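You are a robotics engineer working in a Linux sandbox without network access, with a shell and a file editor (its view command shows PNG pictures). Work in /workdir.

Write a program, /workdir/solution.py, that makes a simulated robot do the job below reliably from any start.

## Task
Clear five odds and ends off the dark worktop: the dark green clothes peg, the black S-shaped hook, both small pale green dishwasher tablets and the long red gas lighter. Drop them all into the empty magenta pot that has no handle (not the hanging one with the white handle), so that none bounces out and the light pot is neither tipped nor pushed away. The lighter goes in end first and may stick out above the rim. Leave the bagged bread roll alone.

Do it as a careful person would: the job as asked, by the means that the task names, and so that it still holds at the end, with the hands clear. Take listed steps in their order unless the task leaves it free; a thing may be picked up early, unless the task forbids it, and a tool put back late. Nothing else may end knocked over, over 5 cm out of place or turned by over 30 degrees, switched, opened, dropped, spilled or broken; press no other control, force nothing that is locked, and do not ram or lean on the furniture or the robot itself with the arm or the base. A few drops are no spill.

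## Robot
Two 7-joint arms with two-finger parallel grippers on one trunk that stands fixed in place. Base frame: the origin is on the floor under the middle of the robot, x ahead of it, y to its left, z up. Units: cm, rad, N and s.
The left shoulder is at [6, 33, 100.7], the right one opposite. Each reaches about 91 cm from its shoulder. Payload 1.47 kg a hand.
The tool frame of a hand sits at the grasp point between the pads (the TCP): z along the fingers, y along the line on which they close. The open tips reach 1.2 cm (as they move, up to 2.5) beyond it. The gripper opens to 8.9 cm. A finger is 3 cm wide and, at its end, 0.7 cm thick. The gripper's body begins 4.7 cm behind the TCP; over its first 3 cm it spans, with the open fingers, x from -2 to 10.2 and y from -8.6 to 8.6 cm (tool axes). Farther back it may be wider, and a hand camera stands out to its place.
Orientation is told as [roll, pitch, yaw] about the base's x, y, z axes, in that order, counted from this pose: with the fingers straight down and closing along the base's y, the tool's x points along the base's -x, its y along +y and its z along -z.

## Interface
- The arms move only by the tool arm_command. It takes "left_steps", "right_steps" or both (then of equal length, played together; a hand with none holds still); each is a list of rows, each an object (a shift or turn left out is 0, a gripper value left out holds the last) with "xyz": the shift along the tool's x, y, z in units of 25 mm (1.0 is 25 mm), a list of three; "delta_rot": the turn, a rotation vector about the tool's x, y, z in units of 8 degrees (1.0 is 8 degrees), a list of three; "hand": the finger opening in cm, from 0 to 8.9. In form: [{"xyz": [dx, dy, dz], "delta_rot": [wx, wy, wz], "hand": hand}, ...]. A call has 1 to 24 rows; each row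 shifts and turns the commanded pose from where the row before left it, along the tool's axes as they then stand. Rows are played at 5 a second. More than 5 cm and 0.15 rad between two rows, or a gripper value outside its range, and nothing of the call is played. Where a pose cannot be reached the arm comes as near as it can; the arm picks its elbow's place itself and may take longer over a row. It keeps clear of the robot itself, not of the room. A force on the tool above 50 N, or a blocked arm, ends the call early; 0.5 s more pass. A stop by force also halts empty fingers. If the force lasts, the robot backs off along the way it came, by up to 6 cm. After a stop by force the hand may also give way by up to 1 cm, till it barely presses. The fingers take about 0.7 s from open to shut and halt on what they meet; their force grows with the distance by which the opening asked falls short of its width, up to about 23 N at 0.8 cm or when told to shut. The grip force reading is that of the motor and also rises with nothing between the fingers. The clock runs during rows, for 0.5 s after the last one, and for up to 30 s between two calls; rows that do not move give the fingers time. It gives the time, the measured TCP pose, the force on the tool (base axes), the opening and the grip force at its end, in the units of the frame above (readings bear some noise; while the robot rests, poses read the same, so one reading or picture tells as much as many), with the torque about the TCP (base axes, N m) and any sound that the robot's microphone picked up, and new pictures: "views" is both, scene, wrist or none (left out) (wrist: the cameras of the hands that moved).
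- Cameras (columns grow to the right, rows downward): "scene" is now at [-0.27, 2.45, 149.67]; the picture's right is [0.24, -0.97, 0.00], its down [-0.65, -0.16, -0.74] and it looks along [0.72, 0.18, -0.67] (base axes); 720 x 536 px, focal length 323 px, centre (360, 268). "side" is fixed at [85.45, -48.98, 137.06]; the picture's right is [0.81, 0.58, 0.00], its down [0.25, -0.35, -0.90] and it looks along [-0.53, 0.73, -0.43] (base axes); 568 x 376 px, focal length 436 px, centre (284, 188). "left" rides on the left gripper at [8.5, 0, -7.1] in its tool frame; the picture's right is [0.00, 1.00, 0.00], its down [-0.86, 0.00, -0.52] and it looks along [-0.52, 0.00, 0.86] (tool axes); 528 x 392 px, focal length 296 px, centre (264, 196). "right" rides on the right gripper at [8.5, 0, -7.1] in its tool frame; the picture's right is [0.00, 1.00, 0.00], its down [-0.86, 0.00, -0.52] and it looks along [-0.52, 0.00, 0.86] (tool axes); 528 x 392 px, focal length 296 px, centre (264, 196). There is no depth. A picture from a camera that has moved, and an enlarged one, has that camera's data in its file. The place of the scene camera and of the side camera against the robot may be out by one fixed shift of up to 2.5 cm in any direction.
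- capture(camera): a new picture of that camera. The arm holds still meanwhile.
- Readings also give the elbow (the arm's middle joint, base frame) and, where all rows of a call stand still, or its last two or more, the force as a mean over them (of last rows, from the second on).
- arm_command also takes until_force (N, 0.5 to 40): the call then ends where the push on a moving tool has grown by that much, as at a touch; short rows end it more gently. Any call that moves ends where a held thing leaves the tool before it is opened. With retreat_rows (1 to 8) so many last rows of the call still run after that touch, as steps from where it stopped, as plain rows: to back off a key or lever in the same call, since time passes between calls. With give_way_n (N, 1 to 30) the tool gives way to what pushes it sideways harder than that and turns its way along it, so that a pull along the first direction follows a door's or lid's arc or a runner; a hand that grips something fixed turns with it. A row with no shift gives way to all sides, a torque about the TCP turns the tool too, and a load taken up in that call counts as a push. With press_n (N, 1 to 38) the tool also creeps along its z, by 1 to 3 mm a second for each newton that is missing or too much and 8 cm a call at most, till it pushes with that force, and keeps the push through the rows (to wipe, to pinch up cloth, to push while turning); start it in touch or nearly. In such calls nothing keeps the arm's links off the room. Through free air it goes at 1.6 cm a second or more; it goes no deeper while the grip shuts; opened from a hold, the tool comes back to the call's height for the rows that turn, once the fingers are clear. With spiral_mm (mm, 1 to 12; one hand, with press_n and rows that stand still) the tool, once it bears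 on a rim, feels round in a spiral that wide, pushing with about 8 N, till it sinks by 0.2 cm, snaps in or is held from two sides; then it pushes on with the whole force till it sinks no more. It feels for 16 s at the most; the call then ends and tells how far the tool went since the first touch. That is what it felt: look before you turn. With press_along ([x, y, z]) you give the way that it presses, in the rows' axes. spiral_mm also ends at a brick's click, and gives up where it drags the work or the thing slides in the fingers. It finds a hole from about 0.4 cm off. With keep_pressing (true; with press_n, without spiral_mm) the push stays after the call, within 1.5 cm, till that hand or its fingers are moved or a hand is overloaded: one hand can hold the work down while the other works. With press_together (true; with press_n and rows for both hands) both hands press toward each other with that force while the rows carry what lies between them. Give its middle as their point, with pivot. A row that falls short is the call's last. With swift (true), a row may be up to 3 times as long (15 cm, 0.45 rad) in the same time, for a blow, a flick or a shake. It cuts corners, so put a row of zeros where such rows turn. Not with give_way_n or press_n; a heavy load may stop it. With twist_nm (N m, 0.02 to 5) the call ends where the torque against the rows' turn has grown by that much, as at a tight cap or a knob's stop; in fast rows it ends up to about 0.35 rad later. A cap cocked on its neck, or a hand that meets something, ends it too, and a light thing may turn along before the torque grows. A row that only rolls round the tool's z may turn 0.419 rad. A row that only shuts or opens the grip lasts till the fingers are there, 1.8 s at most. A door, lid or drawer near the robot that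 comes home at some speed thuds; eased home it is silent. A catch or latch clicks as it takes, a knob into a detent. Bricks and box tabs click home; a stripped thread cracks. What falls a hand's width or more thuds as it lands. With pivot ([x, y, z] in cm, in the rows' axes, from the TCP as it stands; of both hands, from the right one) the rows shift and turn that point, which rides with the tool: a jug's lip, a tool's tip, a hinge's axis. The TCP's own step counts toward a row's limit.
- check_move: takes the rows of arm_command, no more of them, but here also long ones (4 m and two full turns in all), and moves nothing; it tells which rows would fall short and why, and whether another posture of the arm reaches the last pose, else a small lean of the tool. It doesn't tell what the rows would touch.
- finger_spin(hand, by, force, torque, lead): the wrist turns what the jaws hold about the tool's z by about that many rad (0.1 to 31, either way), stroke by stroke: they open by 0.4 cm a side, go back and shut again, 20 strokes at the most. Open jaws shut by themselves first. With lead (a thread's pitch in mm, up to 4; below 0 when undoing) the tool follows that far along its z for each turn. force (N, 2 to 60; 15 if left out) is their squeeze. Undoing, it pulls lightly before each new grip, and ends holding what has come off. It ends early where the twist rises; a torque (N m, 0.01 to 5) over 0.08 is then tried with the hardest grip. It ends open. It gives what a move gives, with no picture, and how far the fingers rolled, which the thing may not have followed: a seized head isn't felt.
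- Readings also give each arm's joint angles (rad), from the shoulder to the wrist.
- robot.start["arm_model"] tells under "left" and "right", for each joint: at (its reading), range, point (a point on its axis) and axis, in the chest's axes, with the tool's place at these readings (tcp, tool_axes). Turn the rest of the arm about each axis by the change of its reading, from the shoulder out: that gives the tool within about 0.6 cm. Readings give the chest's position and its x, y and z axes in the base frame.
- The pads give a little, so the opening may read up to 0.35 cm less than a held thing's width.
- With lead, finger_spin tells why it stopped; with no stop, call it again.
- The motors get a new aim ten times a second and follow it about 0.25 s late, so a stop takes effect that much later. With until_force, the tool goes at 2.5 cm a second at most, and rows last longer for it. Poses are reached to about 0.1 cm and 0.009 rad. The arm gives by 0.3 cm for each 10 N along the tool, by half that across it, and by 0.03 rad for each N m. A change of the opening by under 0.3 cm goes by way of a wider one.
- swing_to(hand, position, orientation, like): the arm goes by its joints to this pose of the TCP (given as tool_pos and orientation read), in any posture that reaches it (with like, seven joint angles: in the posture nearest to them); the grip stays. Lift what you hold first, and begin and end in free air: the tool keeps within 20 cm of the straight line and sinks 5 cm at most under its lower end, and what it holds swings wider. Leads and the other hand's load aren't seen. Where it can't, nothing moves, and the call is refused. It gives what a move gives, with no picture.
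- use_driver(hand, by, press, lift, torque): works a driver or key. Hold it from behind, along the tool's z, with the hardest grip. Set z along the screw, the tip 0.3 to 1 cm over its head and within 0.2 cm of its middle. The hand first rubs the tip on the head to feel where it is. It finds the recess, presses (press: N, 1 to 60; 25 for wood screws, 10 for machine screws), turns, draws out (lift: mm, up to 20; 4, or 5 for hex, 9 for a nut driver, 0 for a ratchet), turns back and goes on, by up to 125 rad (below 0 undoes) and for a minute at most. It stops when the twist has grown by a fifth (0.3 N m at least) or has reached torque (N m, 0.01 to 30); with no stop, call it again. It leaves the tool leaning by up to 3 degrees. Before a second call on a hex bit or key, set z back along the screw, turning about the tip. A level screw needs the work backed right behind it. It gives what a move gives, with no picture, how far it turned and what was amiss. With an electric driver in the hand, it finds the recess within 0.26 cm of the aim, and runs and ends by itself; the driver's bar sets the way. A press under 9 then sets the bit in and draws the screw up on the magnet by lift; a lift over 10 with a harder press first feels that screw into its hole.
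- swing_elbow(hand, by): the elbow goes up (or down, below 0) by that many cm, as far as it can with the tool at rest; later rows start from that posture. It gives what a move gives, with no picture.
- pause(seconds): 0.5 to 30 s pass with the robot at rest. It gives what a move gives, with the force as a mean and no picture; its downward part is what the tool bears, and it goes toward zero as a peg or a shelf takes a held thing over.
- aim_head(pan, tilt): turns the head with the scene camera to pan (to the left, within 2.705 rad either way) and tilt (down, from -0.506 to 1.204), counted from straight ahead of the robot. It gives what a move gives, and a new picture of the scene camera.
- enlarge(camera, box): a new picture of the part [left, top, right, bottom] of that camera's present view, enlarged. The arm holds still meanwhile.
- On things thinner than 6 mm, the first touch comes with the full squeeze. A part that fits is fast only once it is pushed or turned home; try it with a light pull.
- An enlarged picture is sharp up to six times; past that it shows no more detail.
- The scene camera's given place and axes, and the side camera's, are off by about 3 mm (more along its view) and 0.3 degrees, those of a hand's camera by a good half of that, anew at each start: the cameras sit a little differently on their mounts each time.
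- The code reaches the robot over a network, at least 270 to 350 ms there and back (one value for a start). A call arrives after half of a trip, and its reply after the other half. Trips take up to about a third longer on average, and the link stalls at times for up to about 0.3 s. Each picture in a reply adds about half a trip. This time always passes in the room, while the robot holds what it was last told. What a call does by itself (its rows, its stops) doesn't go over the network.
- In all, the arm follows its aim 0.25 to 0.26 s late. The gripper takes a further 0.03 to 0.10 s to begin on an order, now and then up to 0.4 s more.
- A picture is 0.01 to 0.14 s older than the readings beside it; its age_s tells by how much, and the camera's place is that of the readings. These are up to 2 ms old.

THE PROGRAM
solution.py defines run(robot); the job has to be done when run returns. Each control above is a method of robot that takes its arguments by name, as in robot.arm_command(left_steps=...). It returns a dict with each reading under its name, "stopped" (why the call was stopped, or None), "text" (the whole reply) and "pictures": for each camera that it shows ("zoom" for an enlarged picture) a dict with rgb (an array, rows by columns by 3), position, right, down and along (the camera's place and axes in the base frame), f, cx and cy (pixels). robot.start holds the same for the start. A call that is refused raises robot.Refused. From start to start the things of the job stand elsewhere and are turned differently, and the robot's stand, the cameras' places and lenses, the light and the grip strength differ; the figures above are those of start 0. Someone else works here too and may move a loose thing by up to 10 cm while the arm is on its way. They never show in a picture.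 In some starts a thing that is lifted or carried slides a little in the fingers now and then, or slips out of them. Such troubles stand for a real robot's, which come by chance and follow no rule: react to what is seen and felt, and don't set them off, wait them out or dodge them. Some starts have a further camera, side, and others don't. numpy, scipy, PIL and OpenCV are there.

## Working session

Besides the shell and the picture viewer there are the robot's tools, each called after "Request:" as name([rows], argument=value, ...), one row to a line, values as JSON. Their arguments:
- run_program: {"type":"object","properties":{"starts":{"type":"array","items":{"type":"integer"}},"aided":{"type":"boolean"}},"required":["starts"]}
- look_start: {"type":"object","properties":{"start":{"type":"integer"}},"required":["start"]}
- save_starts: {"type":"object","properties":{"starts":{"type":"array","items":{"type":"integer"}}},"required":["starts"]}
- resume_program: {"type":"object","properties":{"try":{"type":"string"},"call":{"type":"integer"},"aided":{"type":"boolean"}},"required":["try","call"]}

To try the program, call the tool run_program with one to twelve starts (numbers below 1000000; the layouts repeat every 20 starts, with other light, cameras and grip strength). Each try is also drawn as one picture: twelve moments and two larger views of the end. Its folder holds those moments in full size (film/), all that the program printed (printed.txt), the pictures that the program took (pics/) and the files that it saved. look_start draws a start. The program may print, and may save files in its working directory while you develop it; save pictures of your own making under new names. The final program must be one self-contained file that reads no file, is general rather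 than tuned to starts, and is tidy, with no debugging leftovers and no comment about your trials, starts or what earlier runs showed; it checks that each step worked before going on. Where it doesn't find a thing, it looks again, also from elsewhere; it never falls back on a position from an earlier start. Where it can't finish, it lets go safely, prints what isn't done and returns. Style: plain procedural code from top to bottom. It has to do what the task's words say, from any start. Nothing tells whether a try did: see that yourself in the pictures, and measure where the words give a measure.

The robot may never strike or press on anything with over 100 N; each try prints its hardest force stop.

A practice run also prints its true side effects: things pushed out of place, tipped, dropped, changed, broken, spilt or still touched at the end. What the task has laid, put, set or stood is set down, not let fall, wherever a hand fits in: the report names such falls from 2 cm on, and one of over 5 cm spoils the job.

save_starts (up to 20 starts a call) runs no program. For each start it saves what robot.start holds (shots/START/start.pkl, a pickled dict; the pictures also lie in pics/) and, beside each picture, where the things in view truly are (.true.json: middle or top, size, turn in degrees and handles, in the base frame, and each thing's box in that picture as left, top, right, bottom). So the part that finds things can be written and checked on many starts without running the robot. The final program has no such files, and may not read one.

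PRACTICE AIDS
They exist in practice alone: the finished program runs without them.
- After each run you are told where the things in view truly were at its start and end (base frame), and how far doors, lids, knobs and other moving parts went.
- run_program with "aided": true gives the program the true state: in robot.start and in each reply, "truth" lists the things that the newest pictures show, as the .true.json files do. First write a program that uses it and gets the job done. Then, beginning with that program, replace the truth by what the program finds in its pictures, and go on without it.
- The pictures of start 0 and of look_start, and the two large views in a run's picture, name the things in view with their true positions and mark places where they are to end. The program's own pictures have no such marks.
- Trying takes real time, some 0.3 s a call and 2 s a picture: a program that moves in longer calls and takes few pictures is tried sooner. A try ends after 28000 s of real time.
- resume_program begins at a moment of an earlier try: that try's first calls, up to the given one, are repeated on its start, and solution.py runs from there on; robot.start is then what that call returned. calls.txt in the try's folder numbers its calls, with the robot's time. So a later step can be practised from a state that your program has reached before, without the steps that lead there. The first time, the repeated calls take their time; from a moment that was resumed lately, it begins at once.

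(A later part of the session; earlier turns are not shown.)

```bash
cd /workdir && cat parts/3_*.py
```

```text
# ---------------------------------------------------------------- seeing

def project(view, points):
    """Pixel places and depths of points."""
    offset = points - view["position"]
    depth = np.maximum(offset @ view["along"], 0.5)
    flat = np.stack([offset @ view["right"], offset @ view["down"]], -1)
    return flat * (view["f"] / depth)[..., None] + [view["cx"] - 0.5, view["cy"] - 0.5], depth


def sight_line(view, pixel):
    x, y = (pixel + 0.5 - [view["cx"], view["cy"]]) / view["f"]
    return unit(view["along"] + x * view["right"] + y * view["down"])


def at_height(view, pixel, height):
    """The point at that height which a pixel shows."""
    line = sight_line(view, pixel)
    return view["position"] + line * (height - view["position"][2]) / min(line[2], -0.05)


def sample(view, image, points, outside):
    """The image's values where the points show."""
    pixels, _ = project(view, points)
    column, row = np.moveaxis(np.round(pixels).astype(int), -1, 0)
    inside = (column >= 0) & (column < image.shape[1]) & (row >= 0) & (row < image.shape[0])
    return np.where(inside, image[np.where(inside, row, 0), np.where(inside, column, 0)], outside)


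def silhouette(view, points):
    """Mask of the convex outline of some points."""
    mask = np.zeros(view["rgb"].shape[:2], np.uint8)
    pixels = np.clip(project(view, points)[0], -9000, 9000)
    return cv2.fillConvexPoly(mask, cv2.convexHull(np.round(pixels).astype(np.int32)), 1) > 0


def morph(image, operation, size):
    kernel = cv2.getStructuringElement(cv2.MORPH_ELLIPSE, (int(size) | 1, int(size) | 1))
    return cv2.morphologyEx(image.astype(np.uint8), operation, kernel).astype(image.dtype)


def hands_mask(job, view):
    """Where the picture shows one of the two hands."""
    mask = np.zeros(view["rgb"].shape[:2], bool)
    for hand in ("left", "right"):
        tcp, axes = tool_of(job["reply"], hand)
        balls = hand_balls(job["reply"][hand + "_finger_gap"])
        own = np.linalg.norm(tcp - view["position"]) < 13
        side, depth = balls[:, 1], balls[:, 2] - balls[0, 2]
        parts = [(sign * side > 0) & band for sign in (-1, 1)
                 for band in (depth > -3.5, (depth < -2.5) & (depth > -6.5) & (np.abs(balls[:, 0]) < 1.1))]
        for part in parts + ([] if own else [depth < -4]):
            corners = balls[part, None, :3] + balls[part, None, 3:] * np.concatenate([np.eye(3), -np.eye(3)])
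            points = tcp + corners.reshape(-1, 3) @ axes.T
            if own or ((points - view["position"]) @ view["along"]).min() > 3:
                mask |= silhouette(view, points)
    return morph(mask, cv2.MORPH_DILATE, 9)


def worktop_mask(job, view):
    """Where the picture shows the stretch of worktop between the sink and the wall."""
    x, y = np.meshgrid(np.linspace(0.7, 44, 25), np.linspace(0.7, 46, 25))
    points = job["corner"] + np.stack([x.ravel(), y.ravel(), 0 * x.ravel()], 1)
    return silhouette(view, points)


def develop(job, picture):
    """A hand camera's picture with masks for the things' colours, for thin dark lines and for the hands."""
    view = {key: np.asarray(value) for key, value in picture.items()}
    smooth = cv2.GaussianBlur(view["rgb"].astype(np.float32) / 255, (0, 0), 0.7)
    hue, colour, light = np.moveaxis(cv2.cvtColor(smooth, cv2.COLOR_RGB2HSV), -1, 0)
    view["light"], view["hands"] = light, hands_mask(job, view)
    view["magenta"] = (hue > 305) & (hue < 341) & (colour > 0.6) & (light > 0.09)
    scale = view["f"] * max(-view["along"][2], 0.7) / max(view["position"][2] - job["corner"][2], 10)
    grey = np.uint8(255 * light)
    ground = cv2.medianBlur(grey, int(min(9 * scale, 151)) | 1) / 255
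    view["green"] = (hue > 65) & (hue < 135) & (colour > 0.12) & (light > 0.25)
    teal = (hue > 140) & (hue < 181) & (colour > 0.17) & (light > 0.06)
    off_deep_teal = cv2.distanceTransform(np.uint8(~morph(teal & (colour > 0.33), cv2.MORPH_OPEN, 3)), cv2.DIST_L2, 3)
    white = (colour < 0.2) & (light > 1.9 * ground) & (light > 0.33) & worktop_mask(job, view)
    masks = {
        "pot": view["magenta"],
        "lighter": ((hue > 343) | (hue < 4)) & (colour > 0.45) & (light > 0.3),
        "tablet": morph(view["green"] & (colour < 0.45) | white, cv2.MORPH_OPEN, max(0.55 * scale, 3)),
        "peg": teal & (off_deep_teal < 4.5 * scale),
    }
    view["masks"] = {kind: morph(morph(mask, cv2.MORPH_OPEN, 3), cv2.MORPH_CLOSE, 25 if kind == "lighter" else 7)
                     for kind, mask in masks.items()}
    view["coloured"] = morph(np.any(list(view["masks"].values()), 0), cv2.MORPH_DILATE, 5)
    bridged = morph(grey, cv2.MORPH_CLOSE, max(0.85 * scale, 7))
    beside = np.minimum(bridged, 1.1 * cv2.medianBlur(grey, int(2 * scale) | 1))
    darkness = np.clip((beside - grey) / (beside + 5), 0, 0.4) * ~(view["coloured"] | view["hands"])
    view["darkness"], view["scale"] = cv2.GaussianBlur(darkness, (0, 0), 0.08 * scale), scale
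    return view


def outlines(view, kind, least=25):
    """The patches of a kind's colour, largest first.

    Each comes with how far it reaches in every compass direction, and whether something may be
    hiding its true edge there.
    """
    mask = view["masks"][kind]
    cover = view["hands"].copy()
    for other in ("pot", "lighter") if kind != "pot" else ("lighter", "tablet", "peg"):
        if other != kind:
            cover |= view["masks"][other]
    cover[[0, -1]] = cover[:, [0, -1]] = True
    cover = morph(cover, cv2.MORPH_DILATE, 7)
    _, labels, stats, middles = cv2.connectedComponentsWithStats(mask.astype(np.uint8))
    found = []
    for i in 1 + np.argsort(-stats[1:, cv2.CC_STAT_AREA]):
        if stats[i, cv2.CC_STAT_AREA] < least:
            break
        rows, columns = np.nonzero(labels == i)
        reach = np.stack([columns, rows], 1) @ COMPASS.T
        cut = ((reach > reach.max(0) - 1) & cover[rows, columns, None]).any(0)
        found.append({"view": view, "middle": middles[i], "area": len(rows), "reach": reach.max(0) + 0.3, "cut": cut})
    return found


def main_outlines(views, kind):
    """The largest patch of the pot's or the lighter's colour below each camera; the hanging pot is above."""
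    found = []
    for view in views:
        found += [outline for outline in outlines(view, kind, 120)
                  if sight_line(view, outline["middle"])[2] < -0.05][:1]
    return found


def points_of(thing):
    """The thing's points in the base frame; of a tablet only the upper part is bright."""
    points = thing["at"] + SHAPES[thing["kind"]] @ thing["axes"].T
    if thing["kind"] == "tablet":
        points[:, 2] = np.maximum(points[:, 2], points[:, 2].max() - 0.7)
    return points


def misfit(thing, seen):
    """By how much the thing overreaches each outline in each direction, in units of the likely error."""
    errors = []
    for outline in seen:
        pixels, depth = project(outline["view"], points_of(thing))
        over = ((pixels @ COMPASS.T).max(0) - outline["reach"]) * depth.mean() / outline["view"]["f"]
        errors.append(np.where(outline["cut"] & (over > 0), 0.02, 1) * over / (0.17 + 0.002 * depth.mean()))
    return np.concatenate(errors)


def error_of(thing, seen):
    """The mean misfit along the edges that are in clear view."""
    errors = misfit(thing, seen)
    telling = (errors < 0) | ~np.concatenate([outline["cut"] for outline in seen])
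    return np.abs(errors).sum() / max(telling.sum(), 6)


def fit(place, guess, spread, seen):
    """Adjust the numbers that `place` makes a thing from, within their likely spread, to match the outlines."""
    def residuals(numbers):
        return np.concatenate([misfit(place(numbers), seen), (numbers - guess) / spread])

    thing = place(least_squares(residuals, guess, loss="soft_l1", max_nfev=25, xtol=1e-4).x)
    return {**thing, "error": error_of(thing, seen), "seen": seen}


def resting(job, kind, rest, numbers):
    """A thing in one of its ways of resting, at yaw, x, y and, if given, that much above the worktop's height."""
    tilt, height = RESTS[kind][rest]
    at = np.array([*numbers[1:3], job["corner"][2] + height + sum(numbers[3:])])
    return {"kind": kind, "rest": rest, "at": at, "axes": turn(numbers[0] * UP) @ turn(tilt)}


def placings(job, kind, rest, view, pixel, count):
    """The yaw, x and y, for so many yaws, that bring a resting thing's middle to that pixel."""
    middle = points_of(resting(job, kind, rest, np.zeros(3))).mean(0)
    spot = at_height(view, pixel, middle[2])
    return [np.array([yaw, *(spot - turn(yaw * UP) @ middle)[:2]]) for yaw in np.arange(count) * 2 * np.pi / count]


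def fit_resting(job, kind, seen):
    """The resting thing that best matches these outlines."""
    fits = []
    for rest in range(len(RESTS[kind])):
        place = partial(resting, job, kind, rest)
        guesses = placings(job, kind, rest, seen[0]["view"], seen[0]["middle"], 1 if kind == "pot" else 18)
        guesses.sort(key=lambda guess: error_of(place(guess), seen))
        fits += [fit(place, np.append(guess, 0), np.array([3, 30, 30, 0.15]), seen) for guess in guesses[:3]]
    return min(fits, key=lambda thing: thing["error"] + 0.3 * (thing["rest"] > 0))


def fit_leaning(guess, seen):
    """The lighter shifted and turned freely about its middle to match the outlines."""
    middle = points_of(guess).mean(0)

    def place(numbers):
        spin = turn(numbers[3:])
        return {**guess, "at": middle + numbers[:3] + spin @ (guess["at"] - middle), "axes": spin @ guess["axes"]}

    return fit(place, np.zeros(6), np.repeat([2, 0.4], 3), seen)


def fit_held(job, held, views):
    """The held lighter slid and swivelled between the pads to match the views."""
    def place(numbers):
        spin, slide = turn([*numbers[2:], 0]), [numbers[0], 0, numbers[1]]
        return in_room(job, {**held, "at": spin @ held["at"] + slide, "axes": spin @ held["axes"]})

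    seen = []
    for view in views:
        middle = project(view, points_of(in_room(job, held)).mean(0))[0]
        patches = outlines(view, "lighter", 120)
        seen += sorted(patches, key=lambda outline: np.linalg.norm(outline["middle"] - middle))[:1]
    by_its_edges = abs(held["axes"][1, 0]) > 0.7
    spread = np.array([0.4, 0.4, 0.15 if by_its_edges else 0.002, 0.15])
    fitted = fit(place, np.zeros(4), spread, seen) if seen else None
    print("   held", len(seen), fitted and (round(fitted["error"], 2), fitted["at"] - in_room(job, held)["at"]))  # DEBUG
    return in_hand(job, fitted) if fitted and fitted["error"] < 2 else held


def on_worktop(job, point):
    x, y = (point - job["corner"])[:2]
    return -1 < x < 44 and (-1.5 < y < (46 if x < 13 else 38) or x < 8 and -40 < y < 0)


def in_sight(job, view, points, but=None):
    """Whether the camera looks well down on a point, or on each of many, with nothing known in between."""
    lines = points + np.multiply.outer(np.linspace(0, 0.9, 60), view["position"] - points)
    tall = [thing for thing in job["things"] if thing["kind"] == "lighter" and thing is not but]
    room = obstacles({**job, "things": tall, "left_arm": []}, margin=-0.2)
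    steep = unit(view["position"] - points)[..., 2] > 0.42
    return steep & ~sample(view, view["hands"], points, True) & (distance(room, lines).min(0) > 0)


def darkness_at(image, pixels):
    return map_coordinates(image, [pixels[..., 1], pixels[..., 0]], order=1)


def rocked(job, hook, change):
    """The hook shifted in x and y and turned about its middle, still resting on the worktop."""
    middle, spin = points_of(hook).mean(0), turn(change[2:])
    hook = {**hook, "at": middle + [*change[:2], 0] + spin @ (hook["at"] - middle), "axes": spin @ hook["axes"]}
    return {**hook, "at": hook["at"] + (job["corner"][2] + 0.2 - points_of(hook)[:, 2].min()) * UP}


def hook_guesses(job, view):
    """Rough placings of the hook: where it was, and each way of resting where thin dark lines crowd."""
    guesses = [old for old in job["things"] if old["kind"] == "hook"]
    crowd = cv2.GaussianBlur(np.float32(view["darkness"] > 0.2), (0, 0), 1.5 * view["scale"]) * worktop_mask(job, view)
    peaks = np.argwhere((crowd > 0.03) & (crowd == cv2.dilate(crowd, np.ones((31, 31)))))[:, ::-1]
    peaks = [peak for peak in peaks if in_sight(job, view, at_height(view, peak, job["corner"][2] + 1))]
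    shifts = np.stack(grid(*[np.linspace(-2.2, 2.2, 21) * view["scale"]] * 2), 1)
    for peak in sorted(peaks, key=lambda peak: -crowd[peak[1], peak[0]])[:4]:
        for rest in range(len(RESTS["hook"])):
            hooks = [resting(job, "hook", rest, guess) for guess in placings(job, "hook", rest, view, peak, 48)]
            wires = np.array([project(view, points_of(hook)[:len(HOOK_WIRE)])[0] for hook in hooks])
            scores = darkness_at(view["darkness"], wires[:, None] + shifts[:, None]).mean(-1)
            yaw, shift = np.unravel_index(scores.argmax(), scores.shape)
            if scores.max() > 0.17:
                best = placings(job, "hook", rest, view, peak + shifts[shift], 48)[yaw]
                guesses.append(resting(job, "hook", rest, best))
    return guesses


def looks_like_wire(job, view, hook):
    """Whether the view shows dark wire all along the hook, and not just the shadow round a coloured thing."""
    points = points_of(hook)
    pixels, depth = project(view, points)
    clear = in_sight(job, view, points) & ~sample(view, view["coloured"], points, True)
    breadth = np.sqrt(np.linalg.eigvalsh(np.cov(pixels.T))[0]) * depth.mean() / view["f"]
    if clear.mean() < 0.75 or breadth < 0.5 or view["coloured"][silhouette(view, points)].mean() > 0.15:
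        return False
    return np.percentile(darkness_at(view["darkness"], pixels[clear]), 12) > (0.16 if hook["rest"] == 0 else 0.25)


def find_hook(job, view):
    """The hook where its wire best follows thin dark lines on the worktop, in a list of one or none."""
    def lightness(change, guess, image):
        pixels = project(view, points_of(rocked(job, guess, change)))[0]
        return np.concatenate([0.45 - darkness_at(image, pixels), 0.7 * change[2:4]])

    def dark_length(hook):
        pixels = project(view, points_of(hook))[0]
        length = np.linalg.norm(np.diff(pixels[:len(HOOK_WIRE)], axis=0), axis=1).sum()
        return length * (darkness_at(view["darkness"], pixels).mean() - 0.12)

    widened = cv2.GaussianBlur(cv2.dilate(view["darkness"], np.ones((3, 3))), (0, 0), 0.25 * view["scale"])
    hooks = []
    for guess in hook_guesses(job, view):
        change = np.zeros(5)
        for image in (np.maximum(0.9 * view["darkness"], widened), view["darkness"]):
            change = least_squares(lightness, change, args=(guess, image),
                                   x_scale=[0.3, 0.3, 0.1, 0.1, 0.1], max_nfev=15).x
        hooks.append(rocked(job, guess, change))
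    hooks = [hook for hook in hooks if on_worktop(job, hook["at"]) and looks_like_wire(job, view, hook)]
    return sorted(hooks, key=dark_length)[-1:]


def is_glare(job, view, tablet):
    """A true tablet lies on grey ground; it shows green or, white side up, is far brighter than that ground."""
    shape = silhouette(view, points_of(tablet))
    ring = morph(shape, cv2.MORPH_DILATE, 11) & ~morph(shape, cv2.MORPH_DILATE, 5)
    ground = max(np.median(view["light"][part]) for part in (ring, ring | worktop_mask(job, view) & ~view["hands"]))
    stands_out = view["green"][shape].mean() > 0.2 or np.median(view["light"][shape]) > 2 * ground
    return not stands_out or view["green"][ring].mean() > 0.45


def find_solids(job, view, kind):
    """The pegs or tablets that a view shows on the worktop."""
    found = []
    for outline in outlines(view, kind):
        spot = at_height(view, outline["middle"], job["corner"][2] + 1)
        area = outline["area"] * (project(view, spot)[1] / view["f"]) ** 2
        if 3 < area < 24 and outline["cut"].mean() < 0.4 and on_worktop(job, spot) and in_sight(job, view, spot):
            found.append(fit_resting(job, kind, [outline]))
    return [thing for thing in found if thing["error"] < 1.1 and not (kind == "tablet" and is_glare(job, view, thing))]


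def inside_of_pot(job, view):
    """The colours over the pot's floor as seen from above, in units of the pot's own brightness."""
    smooth = cv2.GaussianBlur(view["rgb"].astype(np.float32) / 255, (0, 0), 0.7)
    colours = [sample(view, channel, job["pot"]["at"] + POT_FLOOR + UP, 0) for channel in np.moveaxis(smooth, -1, 0)]
    return np.stack(colours, -1) / np.median(view["light"][view["masks"]["pot"]])


def changed_area(before, after):
    """Over what area of the pot's floor the colour is unlike any that was close by before."""
    near = cv2.getStructuringElement(cv2.MORPH_ELLIPSE, (5, 5))
    step = np.maximum(after - cv2.dilate(before, near), cv2.erode(before, near) - after).max(-1)
    return 0.15 ** 2 * ((step > 0.2) & (np.linalg.norm(POT_FLOOR, axis=-1) < 4.2)).sum()


def bare_floor(job, view):
    """How far each point of the pot's floor is from the wall and from what lies on it, as seen from above."""
    bright = np.median(view["light"][view["masks"]["pot"]])
    bare = sample(view, view["magenta"] & (view["light"] > 0.4 * bright), job["pot"]["at"] + POT_FLOOR, False)
    return 0.15 * distance_transform_edt(bare & (np.linalg.norm(POT_FLOOR, axis=-1) < POT_FOOT - 0.1))


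def step_in_light(views, places, along, across):
    """Which of the places has bright before it and dark behind it, all along a line; and how clearly."""
    points = places[:, None] + across
    steps = []
    for view in views:
        light = np.where(view["hands"], np.nan, view["light"])
        before, behind = (sample(view, light, points + side * along, np.nan) for side in (-0.45, 0.45))
        steps.append(np.clip((before - behind) / (before + behind + 0.05), -0.3, 0.3))
    steps = np.concatenate(steps, 1)
    contrast = np.nansum(steps, 1) / (np.isfinite(steps).sum(1) + 15)
    best = (contrast > 0.8 * contrast.max()) & (np.abs(np.arange(len(places)) - contrast.argmax()) < 10)
    return places[best].mean(0) if best.any() else places[0], contrast.max()


def find_corner(job, views):
    """Where the worktop's front edge meets the line of the sink's left edge, or None."""
    ahead, left = np.eye(3)[:2]
    front, sharp = step_in_light(views, job["pot"]["at"] - np.arange(4, 40, 0.1)[:, None] * ahead, ahead,
                                 np.arange(-35, 25, 0.5)[:, None] * left)
    corner, clear = step_in_light(views, front - np.arange(4, 40, 0.1)[:, None] * left, left,
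                                  np.arange(15, 31, 0.25)[:, None] * ahead)
    print("   edges", round(sharp, 2), round(clear, 2))  # DEBUG
    return corner if min(sharp, clear) > 0.12 else None
```

```bash
cd /workdir && cat parts/4_*.py parts/5_*.py
```

```text
# ---------------------------------------------------------------- obstacles and planning

def rods_of(thing):
    """A thing as rods (end, end, radius) in the base frame."""
    return [(thing["at"] + thing["axes"] @ np.array(a), thing["at"] + thing["axes"] @ np.array(b), r)
            for a, b, r in RODS[thing["kind"]]]


def is_standing(thing):
    """Whether this is the lighter on its nozzle, which the least touch fells."""
    return thing["kind"] == "lighter" and thing.get("rest") == 0


def obstacles(job, but=None, hollow=False, margin=0.4):
    """What the hand must keep off."""
    bottle, broad = job["corner"] + BOTTLE, np.array([2.0, -1.7, 0])
    rods = [(bottle + s * broad + 2 * UP, bottle + s * broad + 13 * UP, 3.2 + margin) for s in (-1, 0, 1)]
    rods += [(bottle + 13 * UP, bottle + 16 * UP, 3.4 + margin), (bottle + 16 * UP, bottle + 22.5 * UP, 2 + margin)]
    rods += job["left_arm"]
    for thing in job["things"]:
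        if thing is not but:
            extra = -0.3 if thing["kind"] != "lighter" else 2.2 * margin if is_standing(thing) else margin
            rods += [(a, b, radius + extra) for a, b, radius in rods_of(thing)]
    return {"boxes": FITTINGS + job["corner"] + np.array([[-margin], [margin]]), "rods": rods, "hollow": hollow,
            "pot": job["pot"]["at"], "edge": job["corner"][0] - 2, "top": job["corner"][2]}


def distance(room, points):
    """Distance from points to the nearest obstacle other than the worktop."""
    flat = points.reshape(-1, 3).astype(np.float32)
    low, high = flat.min(0), flat.max(0)
    x, y, z = (flat - room["pot"].astype(np.float32)).T
    out = np.hypot(x, y) - POT_FOOT - (POT_RIM - POT_FOOT) * np.minimum(z / POT_HEIGHT, 1)
    out = np.maximum(np.abs(out + 0.1) - 0.1 if room["hollow"] else out, 0)
    best = np.hypot(out, np.maximum(z - POT_HEIGHT, 0))
    for a, b in room["boxes"].astype(np.float32):
        if (np.maximum(a - high, low - b) < 9).all():
            gap = np.maximum(np.maximum(a - flat, flat - b), 0)
            best = np.minimum(best, np.sqrt(np.einsum("ij,ij->i", gap, gap)))
    for a, b, radius in room["rods"]:
        if (np.maximum(np.minimum(a, b) - high, low - np.maximum(a, b)) < 9 + radius).all():
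            gap, run = flat - a.astype(np.float32), (b - a).astype(np.float32)
            gap -= np.clip(gap @ run / (run @ run), 0, 1)[:, None] * run
            best = np.minimum(best, np.sqrt(np.einsum("ij,ij->i", gap, gap)) - radius)
    return best.reshape(points.shape[:-1])


def arm_clearance(job, room, poses, links=None):
    """Least room round the forearm at an array of poses; without its joint points their places are guessed."""
    axes = axes_of(poses)
    if links is None:
        wrist = wrist_centre(job, poses, axes)
        elbow = wrist + 35 * unit(job["shoulder"] + 25 * UP - wrist)
    else:
        wrist, elbow = links[..., 4, :], links[..., 3, :]
    bow = unit(np.cross(axes[..., 2], poses[..., :3] - wrist))
    arm = wrist[..., None, :] + FOREARM[:, :2] @ np.stack([elbow - wrist, bow], -2)
    floor = np.hypot(np.maximum(arm[..., 2] - room["top"], 0), np.maximum(room["edge"] - arm[..., 0], 0))
    return (np.minimum(distance(room, arm), floor) - FOREARM[:, 2]).min(-1)


def clearance(job, room, poses, balls, links=None):
    """Least room round hand, load and forearm at an array of poses, counted up to 3 cm.

    The finger plates and the load may come right down to the worktop.
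    """
    points = poses[..., None, :3] + balls[:, :3] @ axes_of(poses).swapaxes(-1, -2)
    least = (distance(room, points) - balls[:, 3]).min(-1)
    floor = np.hypot(points[..., 2] - room["top"], np.maximum(room["edge"] - points[..., 0], 0))
    floor = np.where((points[..., 2] < room["top"]) & (points[..., 0] > room["edge"]), -floor, floor) - balls[:, 3]
    body = np.zeros(len(balls), bool)
    body[PLATE_BALLS:len(hand_balls(OPEN))] = True
    least = np.minimum(least, floor[..., body].min(-1))
    least = np.minimum(least, np.where(floor[..., ~body].min(-1) < -0.7, -1, 3))
    return np.minimum(least, arm_clearance(job, room, poses, links))


def strides(a, b):
    """How many steps of 2 cm or 0.1 rad lie between two poses."""
    change = b - a
    return np.maximum(np.linalg.norm(change[..., :3], axis=-1) / 2, np.linalg.norm(change[..., 3:], axis=-1) / 0.1)


def length_of(corners):
    return strides(np.array(corners[:-1]), np.array(corners[1:])).sum()


def joined(corners, count=None):
    """Evenly spaced poses along straight legs through the corners."""
    corners = np.array(corners)
    marks = np.concatenate([[0], np.cumsum(strides(corners[:-1], corners[1:]) + 1e-6)])
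    at = np.linspace(0, marks[-1], (count or int(marks[-1]) + 1) + 1)[1:]
    return np.stack([np.interp(at, marks, column) for column in corners.T], 1)


def ways_to(job, goal):
    """Batches of ways to the goal as lists of corners: the shortest first, those that swerve aside last."""
    def raised(pose, height, back, aside=0):
        toward = unit((job["shoulder"] - pose[:3]) * [1, 1, 0])
        return shifted(pose, back * toward + aside * np.cross(UP, toward) + max(height - pose[2], 0) * UP)

    start, middle = job["aim"], (job["aim"] + goal) / 2
    heights = job["corner"][2] + np.array([10, 17, 23, 29, 35])
    ways = [[start, goal]]
    for height, back in itertools.product(heights, (0, 7, 15)):
        first, last = raised(start, height, back), raised(goal, height, back)
        ways += [[start, raised(middle, height, back), goal], [start, first, goal], [start, last, goal],
                 [start, first, last, goal]]
        if back:
            ways.append([start, first, raised(middle, height, 2 * back), last, goal])
    ways.sort(key=length_of)
    swerving = [[start, raised(start, low, back, aside), raised(start, high, 2 * back, aside), goal]
                for low, high, back, aside in itertools.product(heights[1:3], heights[2:], (2, 6), (-8, 8))]
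    return ways[:1], ways[1:8], ways[8:28], ways[28:], swerving


def route(job, room, goal, balls, then):
    """Corners of a short free way to the goal from which the arm can go on to the poses `then`, or None."""
    enough = min(clearance(job, room, np.array([job["aim"], goal]), balls).min(), 2.5) - 0.1
    best, most = None, min(0.3, enough - 0.01)
    for ways in ways_to(job, goal):
        lengths = np.array([length_of(way) for way in ways])
        paths = np.array([joined(way, int(lengths.max()) + 2) for way in ways])
        steps = paths.shape[1]
        paths = np.concatenate([paths, np.tile(joined([goal, *then]), (len(ways), 1, 1))], 1)
        links, good = follow(job, job["joints"], paths)
        good &= arm_clearance(job, room, paths[:, steps:], links[:, steps:]).min(1) > 0
        if good.any():
            room_left = clearance(job, room, paths[good, :steps], balls, links[good, :steps]).min(1)
            k = np.argmax(np.minimum(room_left, enough) - 0.002 * lengths[good])
            if room_left[k] > most:
                best, most = ways[np.flatnonzero(good)[k]][1:], room_left[k]
        if most >= enough:
            break
    return best


def leaning_axes(closing, pitch, roll):
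    """Tool axes that close along that heading, pitched about it and then rolled."""
    zero = np.zeros_like(pitch)
    return (turn((closing - np.pi / 2)[:, None] * UP) @ FINGERS_DOWN
            @ turn(np.stack([zero, pitch, zero], 1)) @ turn(np.stack([roll, zero, zero], 1)))


def grid(*ranges):
    return [column.ravel() for column in np.meshgrid(*ranges, indexing="ij")]


def backed(poses, by):
    return shifted(poses, -by * axes_of(poses)[..., 2])


def ranked(job, room, poses, hovers, cost, balls, least_room=0.15):
    """The poses that are in reach and free, also on the way from their hovers, best first."""
    away = strides(job["aim"], hovers)
    cost = cost + 0.008 * away - 0.3 * np.exp(-away / 2)
    order = np.flatnonzero(within_reach(job, poses) & within_reach(job, hovers))
    order = order[np.argsort(cost[order])][:1500]
    least = np.full(len(order), 3.0)
    for part in (0, 1, 0.5, 0.2, 0.75):
        if len(order):
            least = np.minimum(least, clearance(job, room, poses[order] + part * (hovers - poses)[order], balls))
            order, least = order[least > least_room], least[least > least_room]
    score = 1.6 * np.minimum(least, 1.0) + 0.5 * np.minimum(least, 2.0) - cost[order]
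    return [{"pose": poses[order[k]], "hover": hovers[order[k]], "score": score[k], "clear": least[k]} for k in np.argsort(-score)]  # DEBUG
    return [{"pose": poses[order[k]], "hover": hovers[order[k]], "score": score[k]} for k in np.argsort(-score)]


def best_first(options):
    return sorted(options, key=lambda option: -option["score"])


def reachable(job, options, load=np.zeros((0, 4))):
    """The best option to whose hover a way leads, with that way, or None."""
    tried = []
    for option in options:
        if len(tried) < 14 and all(strides(option["hover"], hover) > 1.5 for hover in tried):
            tried.append(option["hover"])
            balls = np.concatenate([hand_balls(option.get("gap", job["reply"]["right_finger_gap"])), load])
            way = route(job, obstacles(job), option["hover"], balls, [option["pose"], option["hover"]])
            if way is not None:
                return {**option, "way": way}
    return None


def view_options(job, spot):
    """Poses whose camera looks down on that spot of the worktop, best first."""
    out = spot - job["shoulder"]
    swerve, slant, height = grid(np.radians([-60, -30, 0, 30, 60]), [0, 0.15, 0.3], [31, 35.5, 40])
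    axes = leaning_axes(np.arctan2(out[1], out[0]) - np.pi / 2 + swerve, 0.54 + slant, 0 * slant)
    camera = spot - (height / np.cos(slant))[:, None] * (axes @ [-0.515, 0, 0.857])
    poses = pose_of(job, camera - axes @ [8.5, 0, -7.1], axes)
    cost = 0.6 * np.abs(swerve) + 6 * slant + 0.1 * np.abs(height - 35.5)
    return ranked(job, obstacles(job), poses, poses, cost, hand_balls(OPEN), least_room=1.5)


def low_grasps(job, place, line, width, leeway, gap, skews):
    """Poses and costs that pinch something low, with the finger tips just off the worktop."""
    heading, top = np.arctan2(line[1], line[0]), min(place[2] - job["corner"][2] + 0.7, 1.8)
    flip, skew, pitch, roll, slide = grid([0, np.pi], np.radians(skews), np.radians(np.arange(-63, 64, 7)),
                                          np.radians([-24, -16, -8, 0, 8, 16, 24]), [-leeway, 0, leeway])
    axes = leaning_axes(heading + flip + skew, pitch, roll)
    height = 0.2 - np.minimum(lowest_tip(axes, width), lowest_tip(axes, gap))
    x, z = grid(np.linspace(-1.4, 1.4, 15), tip_reach(width) - np.linspace(0.1, 2.9, 15))
    plate = np.stack([x, 0 * x, z], 1) @ axes.swapaxes(1, 2)
    touching = plate[..., 2] + (height + np.abs(axes[:, 2, 1]) * width / 2)[:, None] < top
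    area = touching.sum(1) * 0.04
    middle = (plate * touching[..., None]).sum(1) / np.maximum(touching.sum(1), 1)[:, None]
    position = place + slide[:, None] * [-np.sin(heading), np.cos(heading), 0] - middle
    position[:, 2] = job["corner"][2] + height
    cost = 0.9 * np.abs(pitch) + 3.0 * np.abs(roll) + 1.5 * np.abs(skew) + 0.3 * np.abs(slide)
    cost += 0.8 * np.maximum(1.2 - area, 0)
    keep = area > 0.45
    return pose_of(job, position[keep], axes[keep]), cost[keep]


def upright_grasps(job, thing):
    """Poses and costs for taking the standing lighter near its top, well above the button."""
    closing, pitch = grid(np.radians(np.arange(0, 360, 10)), np.radians(np.r_[-65:-20:5, 25:70:5]))
    axes = leaning_axes(closing, pitch, 0 * pitch)
    position = thing["at"] + LIGHTER_HOLD * UP - 0.8 * axes[..., 2] * [1, 1, 0]
    broad = axes[..., 1] @ thing["axes"][:, 0]
    cost = 1.2 * np.abs(np.abs(pitch) - 0.75) + 0.8 * np.abs(broad) + 0.4 * (axes[:, 2, 0] < 0)
    return pose_of(job, position, axes), cost


def lying_grasps(job, thing):
    """Families of grasps for a lying thing: opening, poses and costs."""
    families = []
    for place, line, width, leeway, penalty in PINCHES[thing["kind"]]:
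        place, line = thing["at"] + thing["axes"] @ place, thing["axes"] @ line
        spares = [(2.0, [-10, 0, 10], 0), (1.2, [0], 0.6)] + [(2.7, [-20, 20], 0), (3.5, [-30, 30], 0)] * (width < 3)
        for spare, skews, tight in spares * bool(abs(line[2]) < 0.6):
            gap = min(width + 3.5 * abs(line[2]) + spare, OPEN)
            poses, cost = low_grasps(job, place, line, width, leeway, gap, skews)
            if thing["kind"] == "lighter":
                upended = np.arccos(axes_of(poses)[..., 2] @ unit(thing["at"] + 12 * thing["axes"][:, 2] - place))
                poses, cost = poses[upended < 1.25], (cost + 2.5 * np.abs(upended - 0.75))[upended < 1.25]
            families.append((gap, poses, cost + penalty + tight))
    return families


def grasp_options(job, thing):
    """Free grasps of a thing, best first; those like an earlier miss come late."""
    options = []
    for gap, poses, cost in [(5.5, *upright_grasps(job, thing))] if is_standing(thing) else lying_grasps(job, thing):
        cost = cost + sum(0.8 * (strides(poses, miss) < 1.5) for miss in job["misses"])
        balls = np.concatenate([hand_balls(gap), jaw_balls(gap)])
        found = ranked(job, obstacles(job, but=thing), poses, backed(poses, 8), cost, balls)
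        options += [{**option, "gap": gap} for option in found]
    return best_first(options)


def in_hand(job, thing):
    """A thing in the frame of the right tool."""
    axes = axes_of(job["pose"])
    return {**thing, "at": (thing["at"] - job["pose"][:3]) @ axes, "axes": axes.T @ thing["axes"]}


def in_room(job, held):
    """A held thing in the base frame."""
    axes = axes_of(job["pose"])
    return {**held, "at": job["pose"][:3] + axes @ held["at"], "axes": axes @ held["axes"]}


def seated(held, gap):
    """The held lighter as the pads turn it: square to them and midway between them."""
    hold = -held["at"] @ held["axes"][:, 2]
    shaft = unit(held["axes"][:, 2] * [1, 0, 1])
    broad = np.cross([0, 1, 0], shaft) if gap < 2.35 else np.array([0.0, 1.0, 0.0])
    at = (held["at"] + hold * held["axes"][:, 2]) * [1, 0, 1] - hold * shaft
    return {**held, "at": at, "axes": np.stack([broad, np.cross(shaft, broad), shaft], 1)}


def balls_of(thing):
    """A thing as balls (x, y, z, radius)."""
    return np.array([[*(a + part * (b - a)), radius] for a, b, radius in rods_of(thing)
                     for part in np.linspace(0, 1, 2 + int(np.linalg.norm(b - a) / 1.5))])


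def drop_options(job, held, gap):
    """Poses that hold a small thing as deep in the mouth of the pot as the hand fits, best first.

    The hand comes from above or, where something hangs over the pot, at a slant.
    """
    closing, pitch, depth, beyond = grid(np.radians(np.arange(0, 360, 20)), np.radians(np.arange(-63, 64, 7)),
                                         [-3.6, -2.8, -2.0, -1.2, -0.4, 0.8, 2.5], [-1.2, 0, 0.8])
    axes, load = leaning_axes(closing, pitch, 0 * pitch), balls_of(held)
    middle = job["pot"]["at"]
    for thing in job["things"]:
        if "rest" not in thing:
            middle = middle - 1.5 * unit((points_of(thing).mean(0) - middle) * [1, 1, 0])
    position = (middle + (POT_HEIGHT + depth)[:, None] * UP
                + beyond[:, None] * unit(axes[..., 2] * [1, 1, 0]) - axes @ load[:, :3].mean(0))
    poses = pose_of(job, position, axes)
    cost = 0.3 * depth + 0.3 * np.abs(beyond) + 0.8 * np.abs(pitch)
    room, balls = obstacles(job, hollow=True), np.concatenate([hand_balls(gap), load])
    options = []
    for keep, back, rise, extra in (((np.abs(pitch) < 0.9) & (beyond >= 0), 2.5, 3.5, 0), (np.abs(pitch) > 0.55, 7, 0, 0.8)):
        hovers = shifted(backed(poses, back), np.maximum(rise - depth, 0)[:, None] * UP)
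        options += ranked(job, room, poses[keep], hovers[keep], cost[keep] + extra, balls)
    return best_first(options)


def leading_end(held):
    """The end of the held lighter that is farther from the fingers, and the way from it along the lighter."""
    shaft = held["axes"][:, 2]
    if -held["at"] @ shaft > LIGHTER_LENGTH / 2:
        return held["at"], shaft
    return held["at"] + LIGHTER_LENGTH * shaft, -shaft


def stand_options(job, held, gap, spot):
    """Poses that stand the held lighter on that spot of the pot's floor, leaning close to the wall, best first.

    It goes in from straight above or, where something hangs over the pot, along its own length.
    """
    end, shaft = leading_end(held)
    side = unit(np.cross([0, 1, 0], shaft))
    heading, toward, lean, slant = grid(np.radians(np.arange(0, 360, 15)), np.radians(np.arange(0, 360, 30)),
                                        np.radians(np.arange(3, 26, 2)), [0, 0.8])
    leaning = turn(lean[:, None] * np.stack([-np.sin(toward), np.cos(toward), 0 * lean], 1))
    axes = leaning @ turn(heading[:, None] * UP) @ np.stack([side, np.cross(shaft, side), shaft])
    poses = pose_of(job, job["pot"]["at"] + spot - axes @ end, axes)
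    hovers = shifted(poses, (POT_HEIGHT + 1.5) * (UP + slant[:, None] * leaning[..., 2] * [1, 1, 0]))
    room, load = obstacles(job, hollow=True), balls_of(held)
    upper = load[(load[:, :3] - end) @ shaft > 5]
    to_wall, above = ((distance(room, at[:, None, :3] + upper[:, :3] @ axes.swapaxes(1, 2)) - upper[:, 3]).min(1)
                      for at in (poses, hovers))
    inside = np.linalg.norm(spot[:2] + POT_HEIGHT * leaning[:, :2, 2], axis=1) < POT_RIM - 1
    keep = inside & (to_wall > 0.3) & (above > 0.3)
    cost = 1.5 * to_wall + 2 * lean + slant
    return ranked(job, room, poses[keep], hovers[keep], cost[keep], hand_balls(gap))


def standing_spots(job):
    """Spots of the pot's floor for the end of the lighter, the freest first."""
    out = np.linalg.norm(POT_FLOOR[..., :2], axis=-1)
    worth = np.where(out < 2.6, np.minimum(job["floor"], 1.3) + 0.05 * out, -1)
    spots = []
    for _ in range(5):
        spots.append(POT_FLOOR[np.unravel_index(worth.argmax(), worth.shape)])
        worth[np.linalg.norm(POT_FLOOR - spots[-1], axis=-1) < 1.5] = -1
    return spots

# ---------------------------------------------------------------- moving

def note(job, reply):
    """Keep the newest readings."""
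    job["reply"] = reply
    job["joints"] = np.array(reply["right_joint angles"])
    job["pose"] = pose_of(job, *tool_of(reply, "right"), job["joints"][6])
    if reply["stopped"] or "aim" not in job:
        job["aim"] = job["pose"]
    return reply


def move(job, corners, pace=3.5, **options):
    """Play straight legs through the corners at `pace` cm a row. True if nothing stopped them."""
    poses = [job["aim"]]
    for corner in corners:
        change = corner - poses[-1]
        steps = max(np.linalg.norm(change[:3]) / pace, np.linalg.norm(change[3:]) / 0.1)
        count = int(steps + 1.9) if steps > 1 else 1
        weights = np.minimum(np.minimum(np.arange(count), np.arange(count)[::-1]) + 0.6, 1)
        poses += list(poses[-1] + np.cumsum(weights)[:, None] / weights.sum() * change)
    poses = np.array(poses)
    axes = axes_of(poses)
    rows = [{"xyz": ((poses[k + 1, :3] - poses[k, :3]) @ axes[k] / 2.5).tolist(),
             "delta_rot": (Rotation.from_matrix(axes[k].T @ axes[k + 1]).as_rotvec() / np.radians(8)).tolist()}
            for k in range(len(poses) - 1)]
    for first in range(0, len(rows), 24):
        try:
            reply = job["robot"].arm_command(right_steps=rows[first:first + 24], **options)
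        except job["robot"].Refused:
            return False
        job["aim"] = poses[min(first + 24, len(rows))]
        note(job, reply)
        print("  mv t", reply["t"], np.round(job["aim"], 2), "err", np.round(job["pose"] - job["aim"], 2), "gap", reply["right_finger_gap"], "F", reply["right_ft_force"], "q", job["joints"].round(2), reply["stopped"])  # DEBUG
        if reply["stopped"]:
            return False
    return True


def set_gap(job, gap):
    reply = note(job, job["robot"].arm_command(right_steps=[{"hand": float(gap)}]))
    print("  gap", gap, reply["right_finger_gap"], reply["right_grasp_force"], reply["right_ft_force"], reply["stopped"])  # DEBUG
    return reply["right_finger_gap"]


def swing(job, hand, joints):
    """Bring an arm into a posture by its joints. True if it got there."""
    tcp, axes, _, _ = forward(job, np.array([joints]), hand)
    angles = Rotation.from_matrix(axes[0] @ FINGERS_DOWN).as_euler("xyz")
    try:
        reply = job["robot"].swing_to(hand=hand, position=tcp[0].tolist(), orientation=angles.tolist(), like=joints)
    except job["robot"].Refused:
        return False
    print("  swing t", reply["t"], hand, reply[hand + "_joint angles"], reply[hand + "_tool_pos"], reply["stopped"])  # DEBUG
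    return not note(job, reply)["stopped"]


def park_left_arm(job):
    """Draw the left arm back, the elbow first away from the side wall, its camera on the worktop."""
    swing(job, "left", [-0.05, -0.25, 0.2, 1.6, 0.0, 1.8, -2.4])
    swing(job, "left", [-0.5, -1.31, 0.0, 2.71, 0.68, 1.48, 1.95])
    tcp, axes, _, _ = forward(job, np.array([job["reply"]["left_joint angles"]]), "left")
    job["left_arm"] = [(tcp[0] - 4 * axes[0][:, 2], tcp[0] - 25 * axes[0][:, 2], 12.0)]
```

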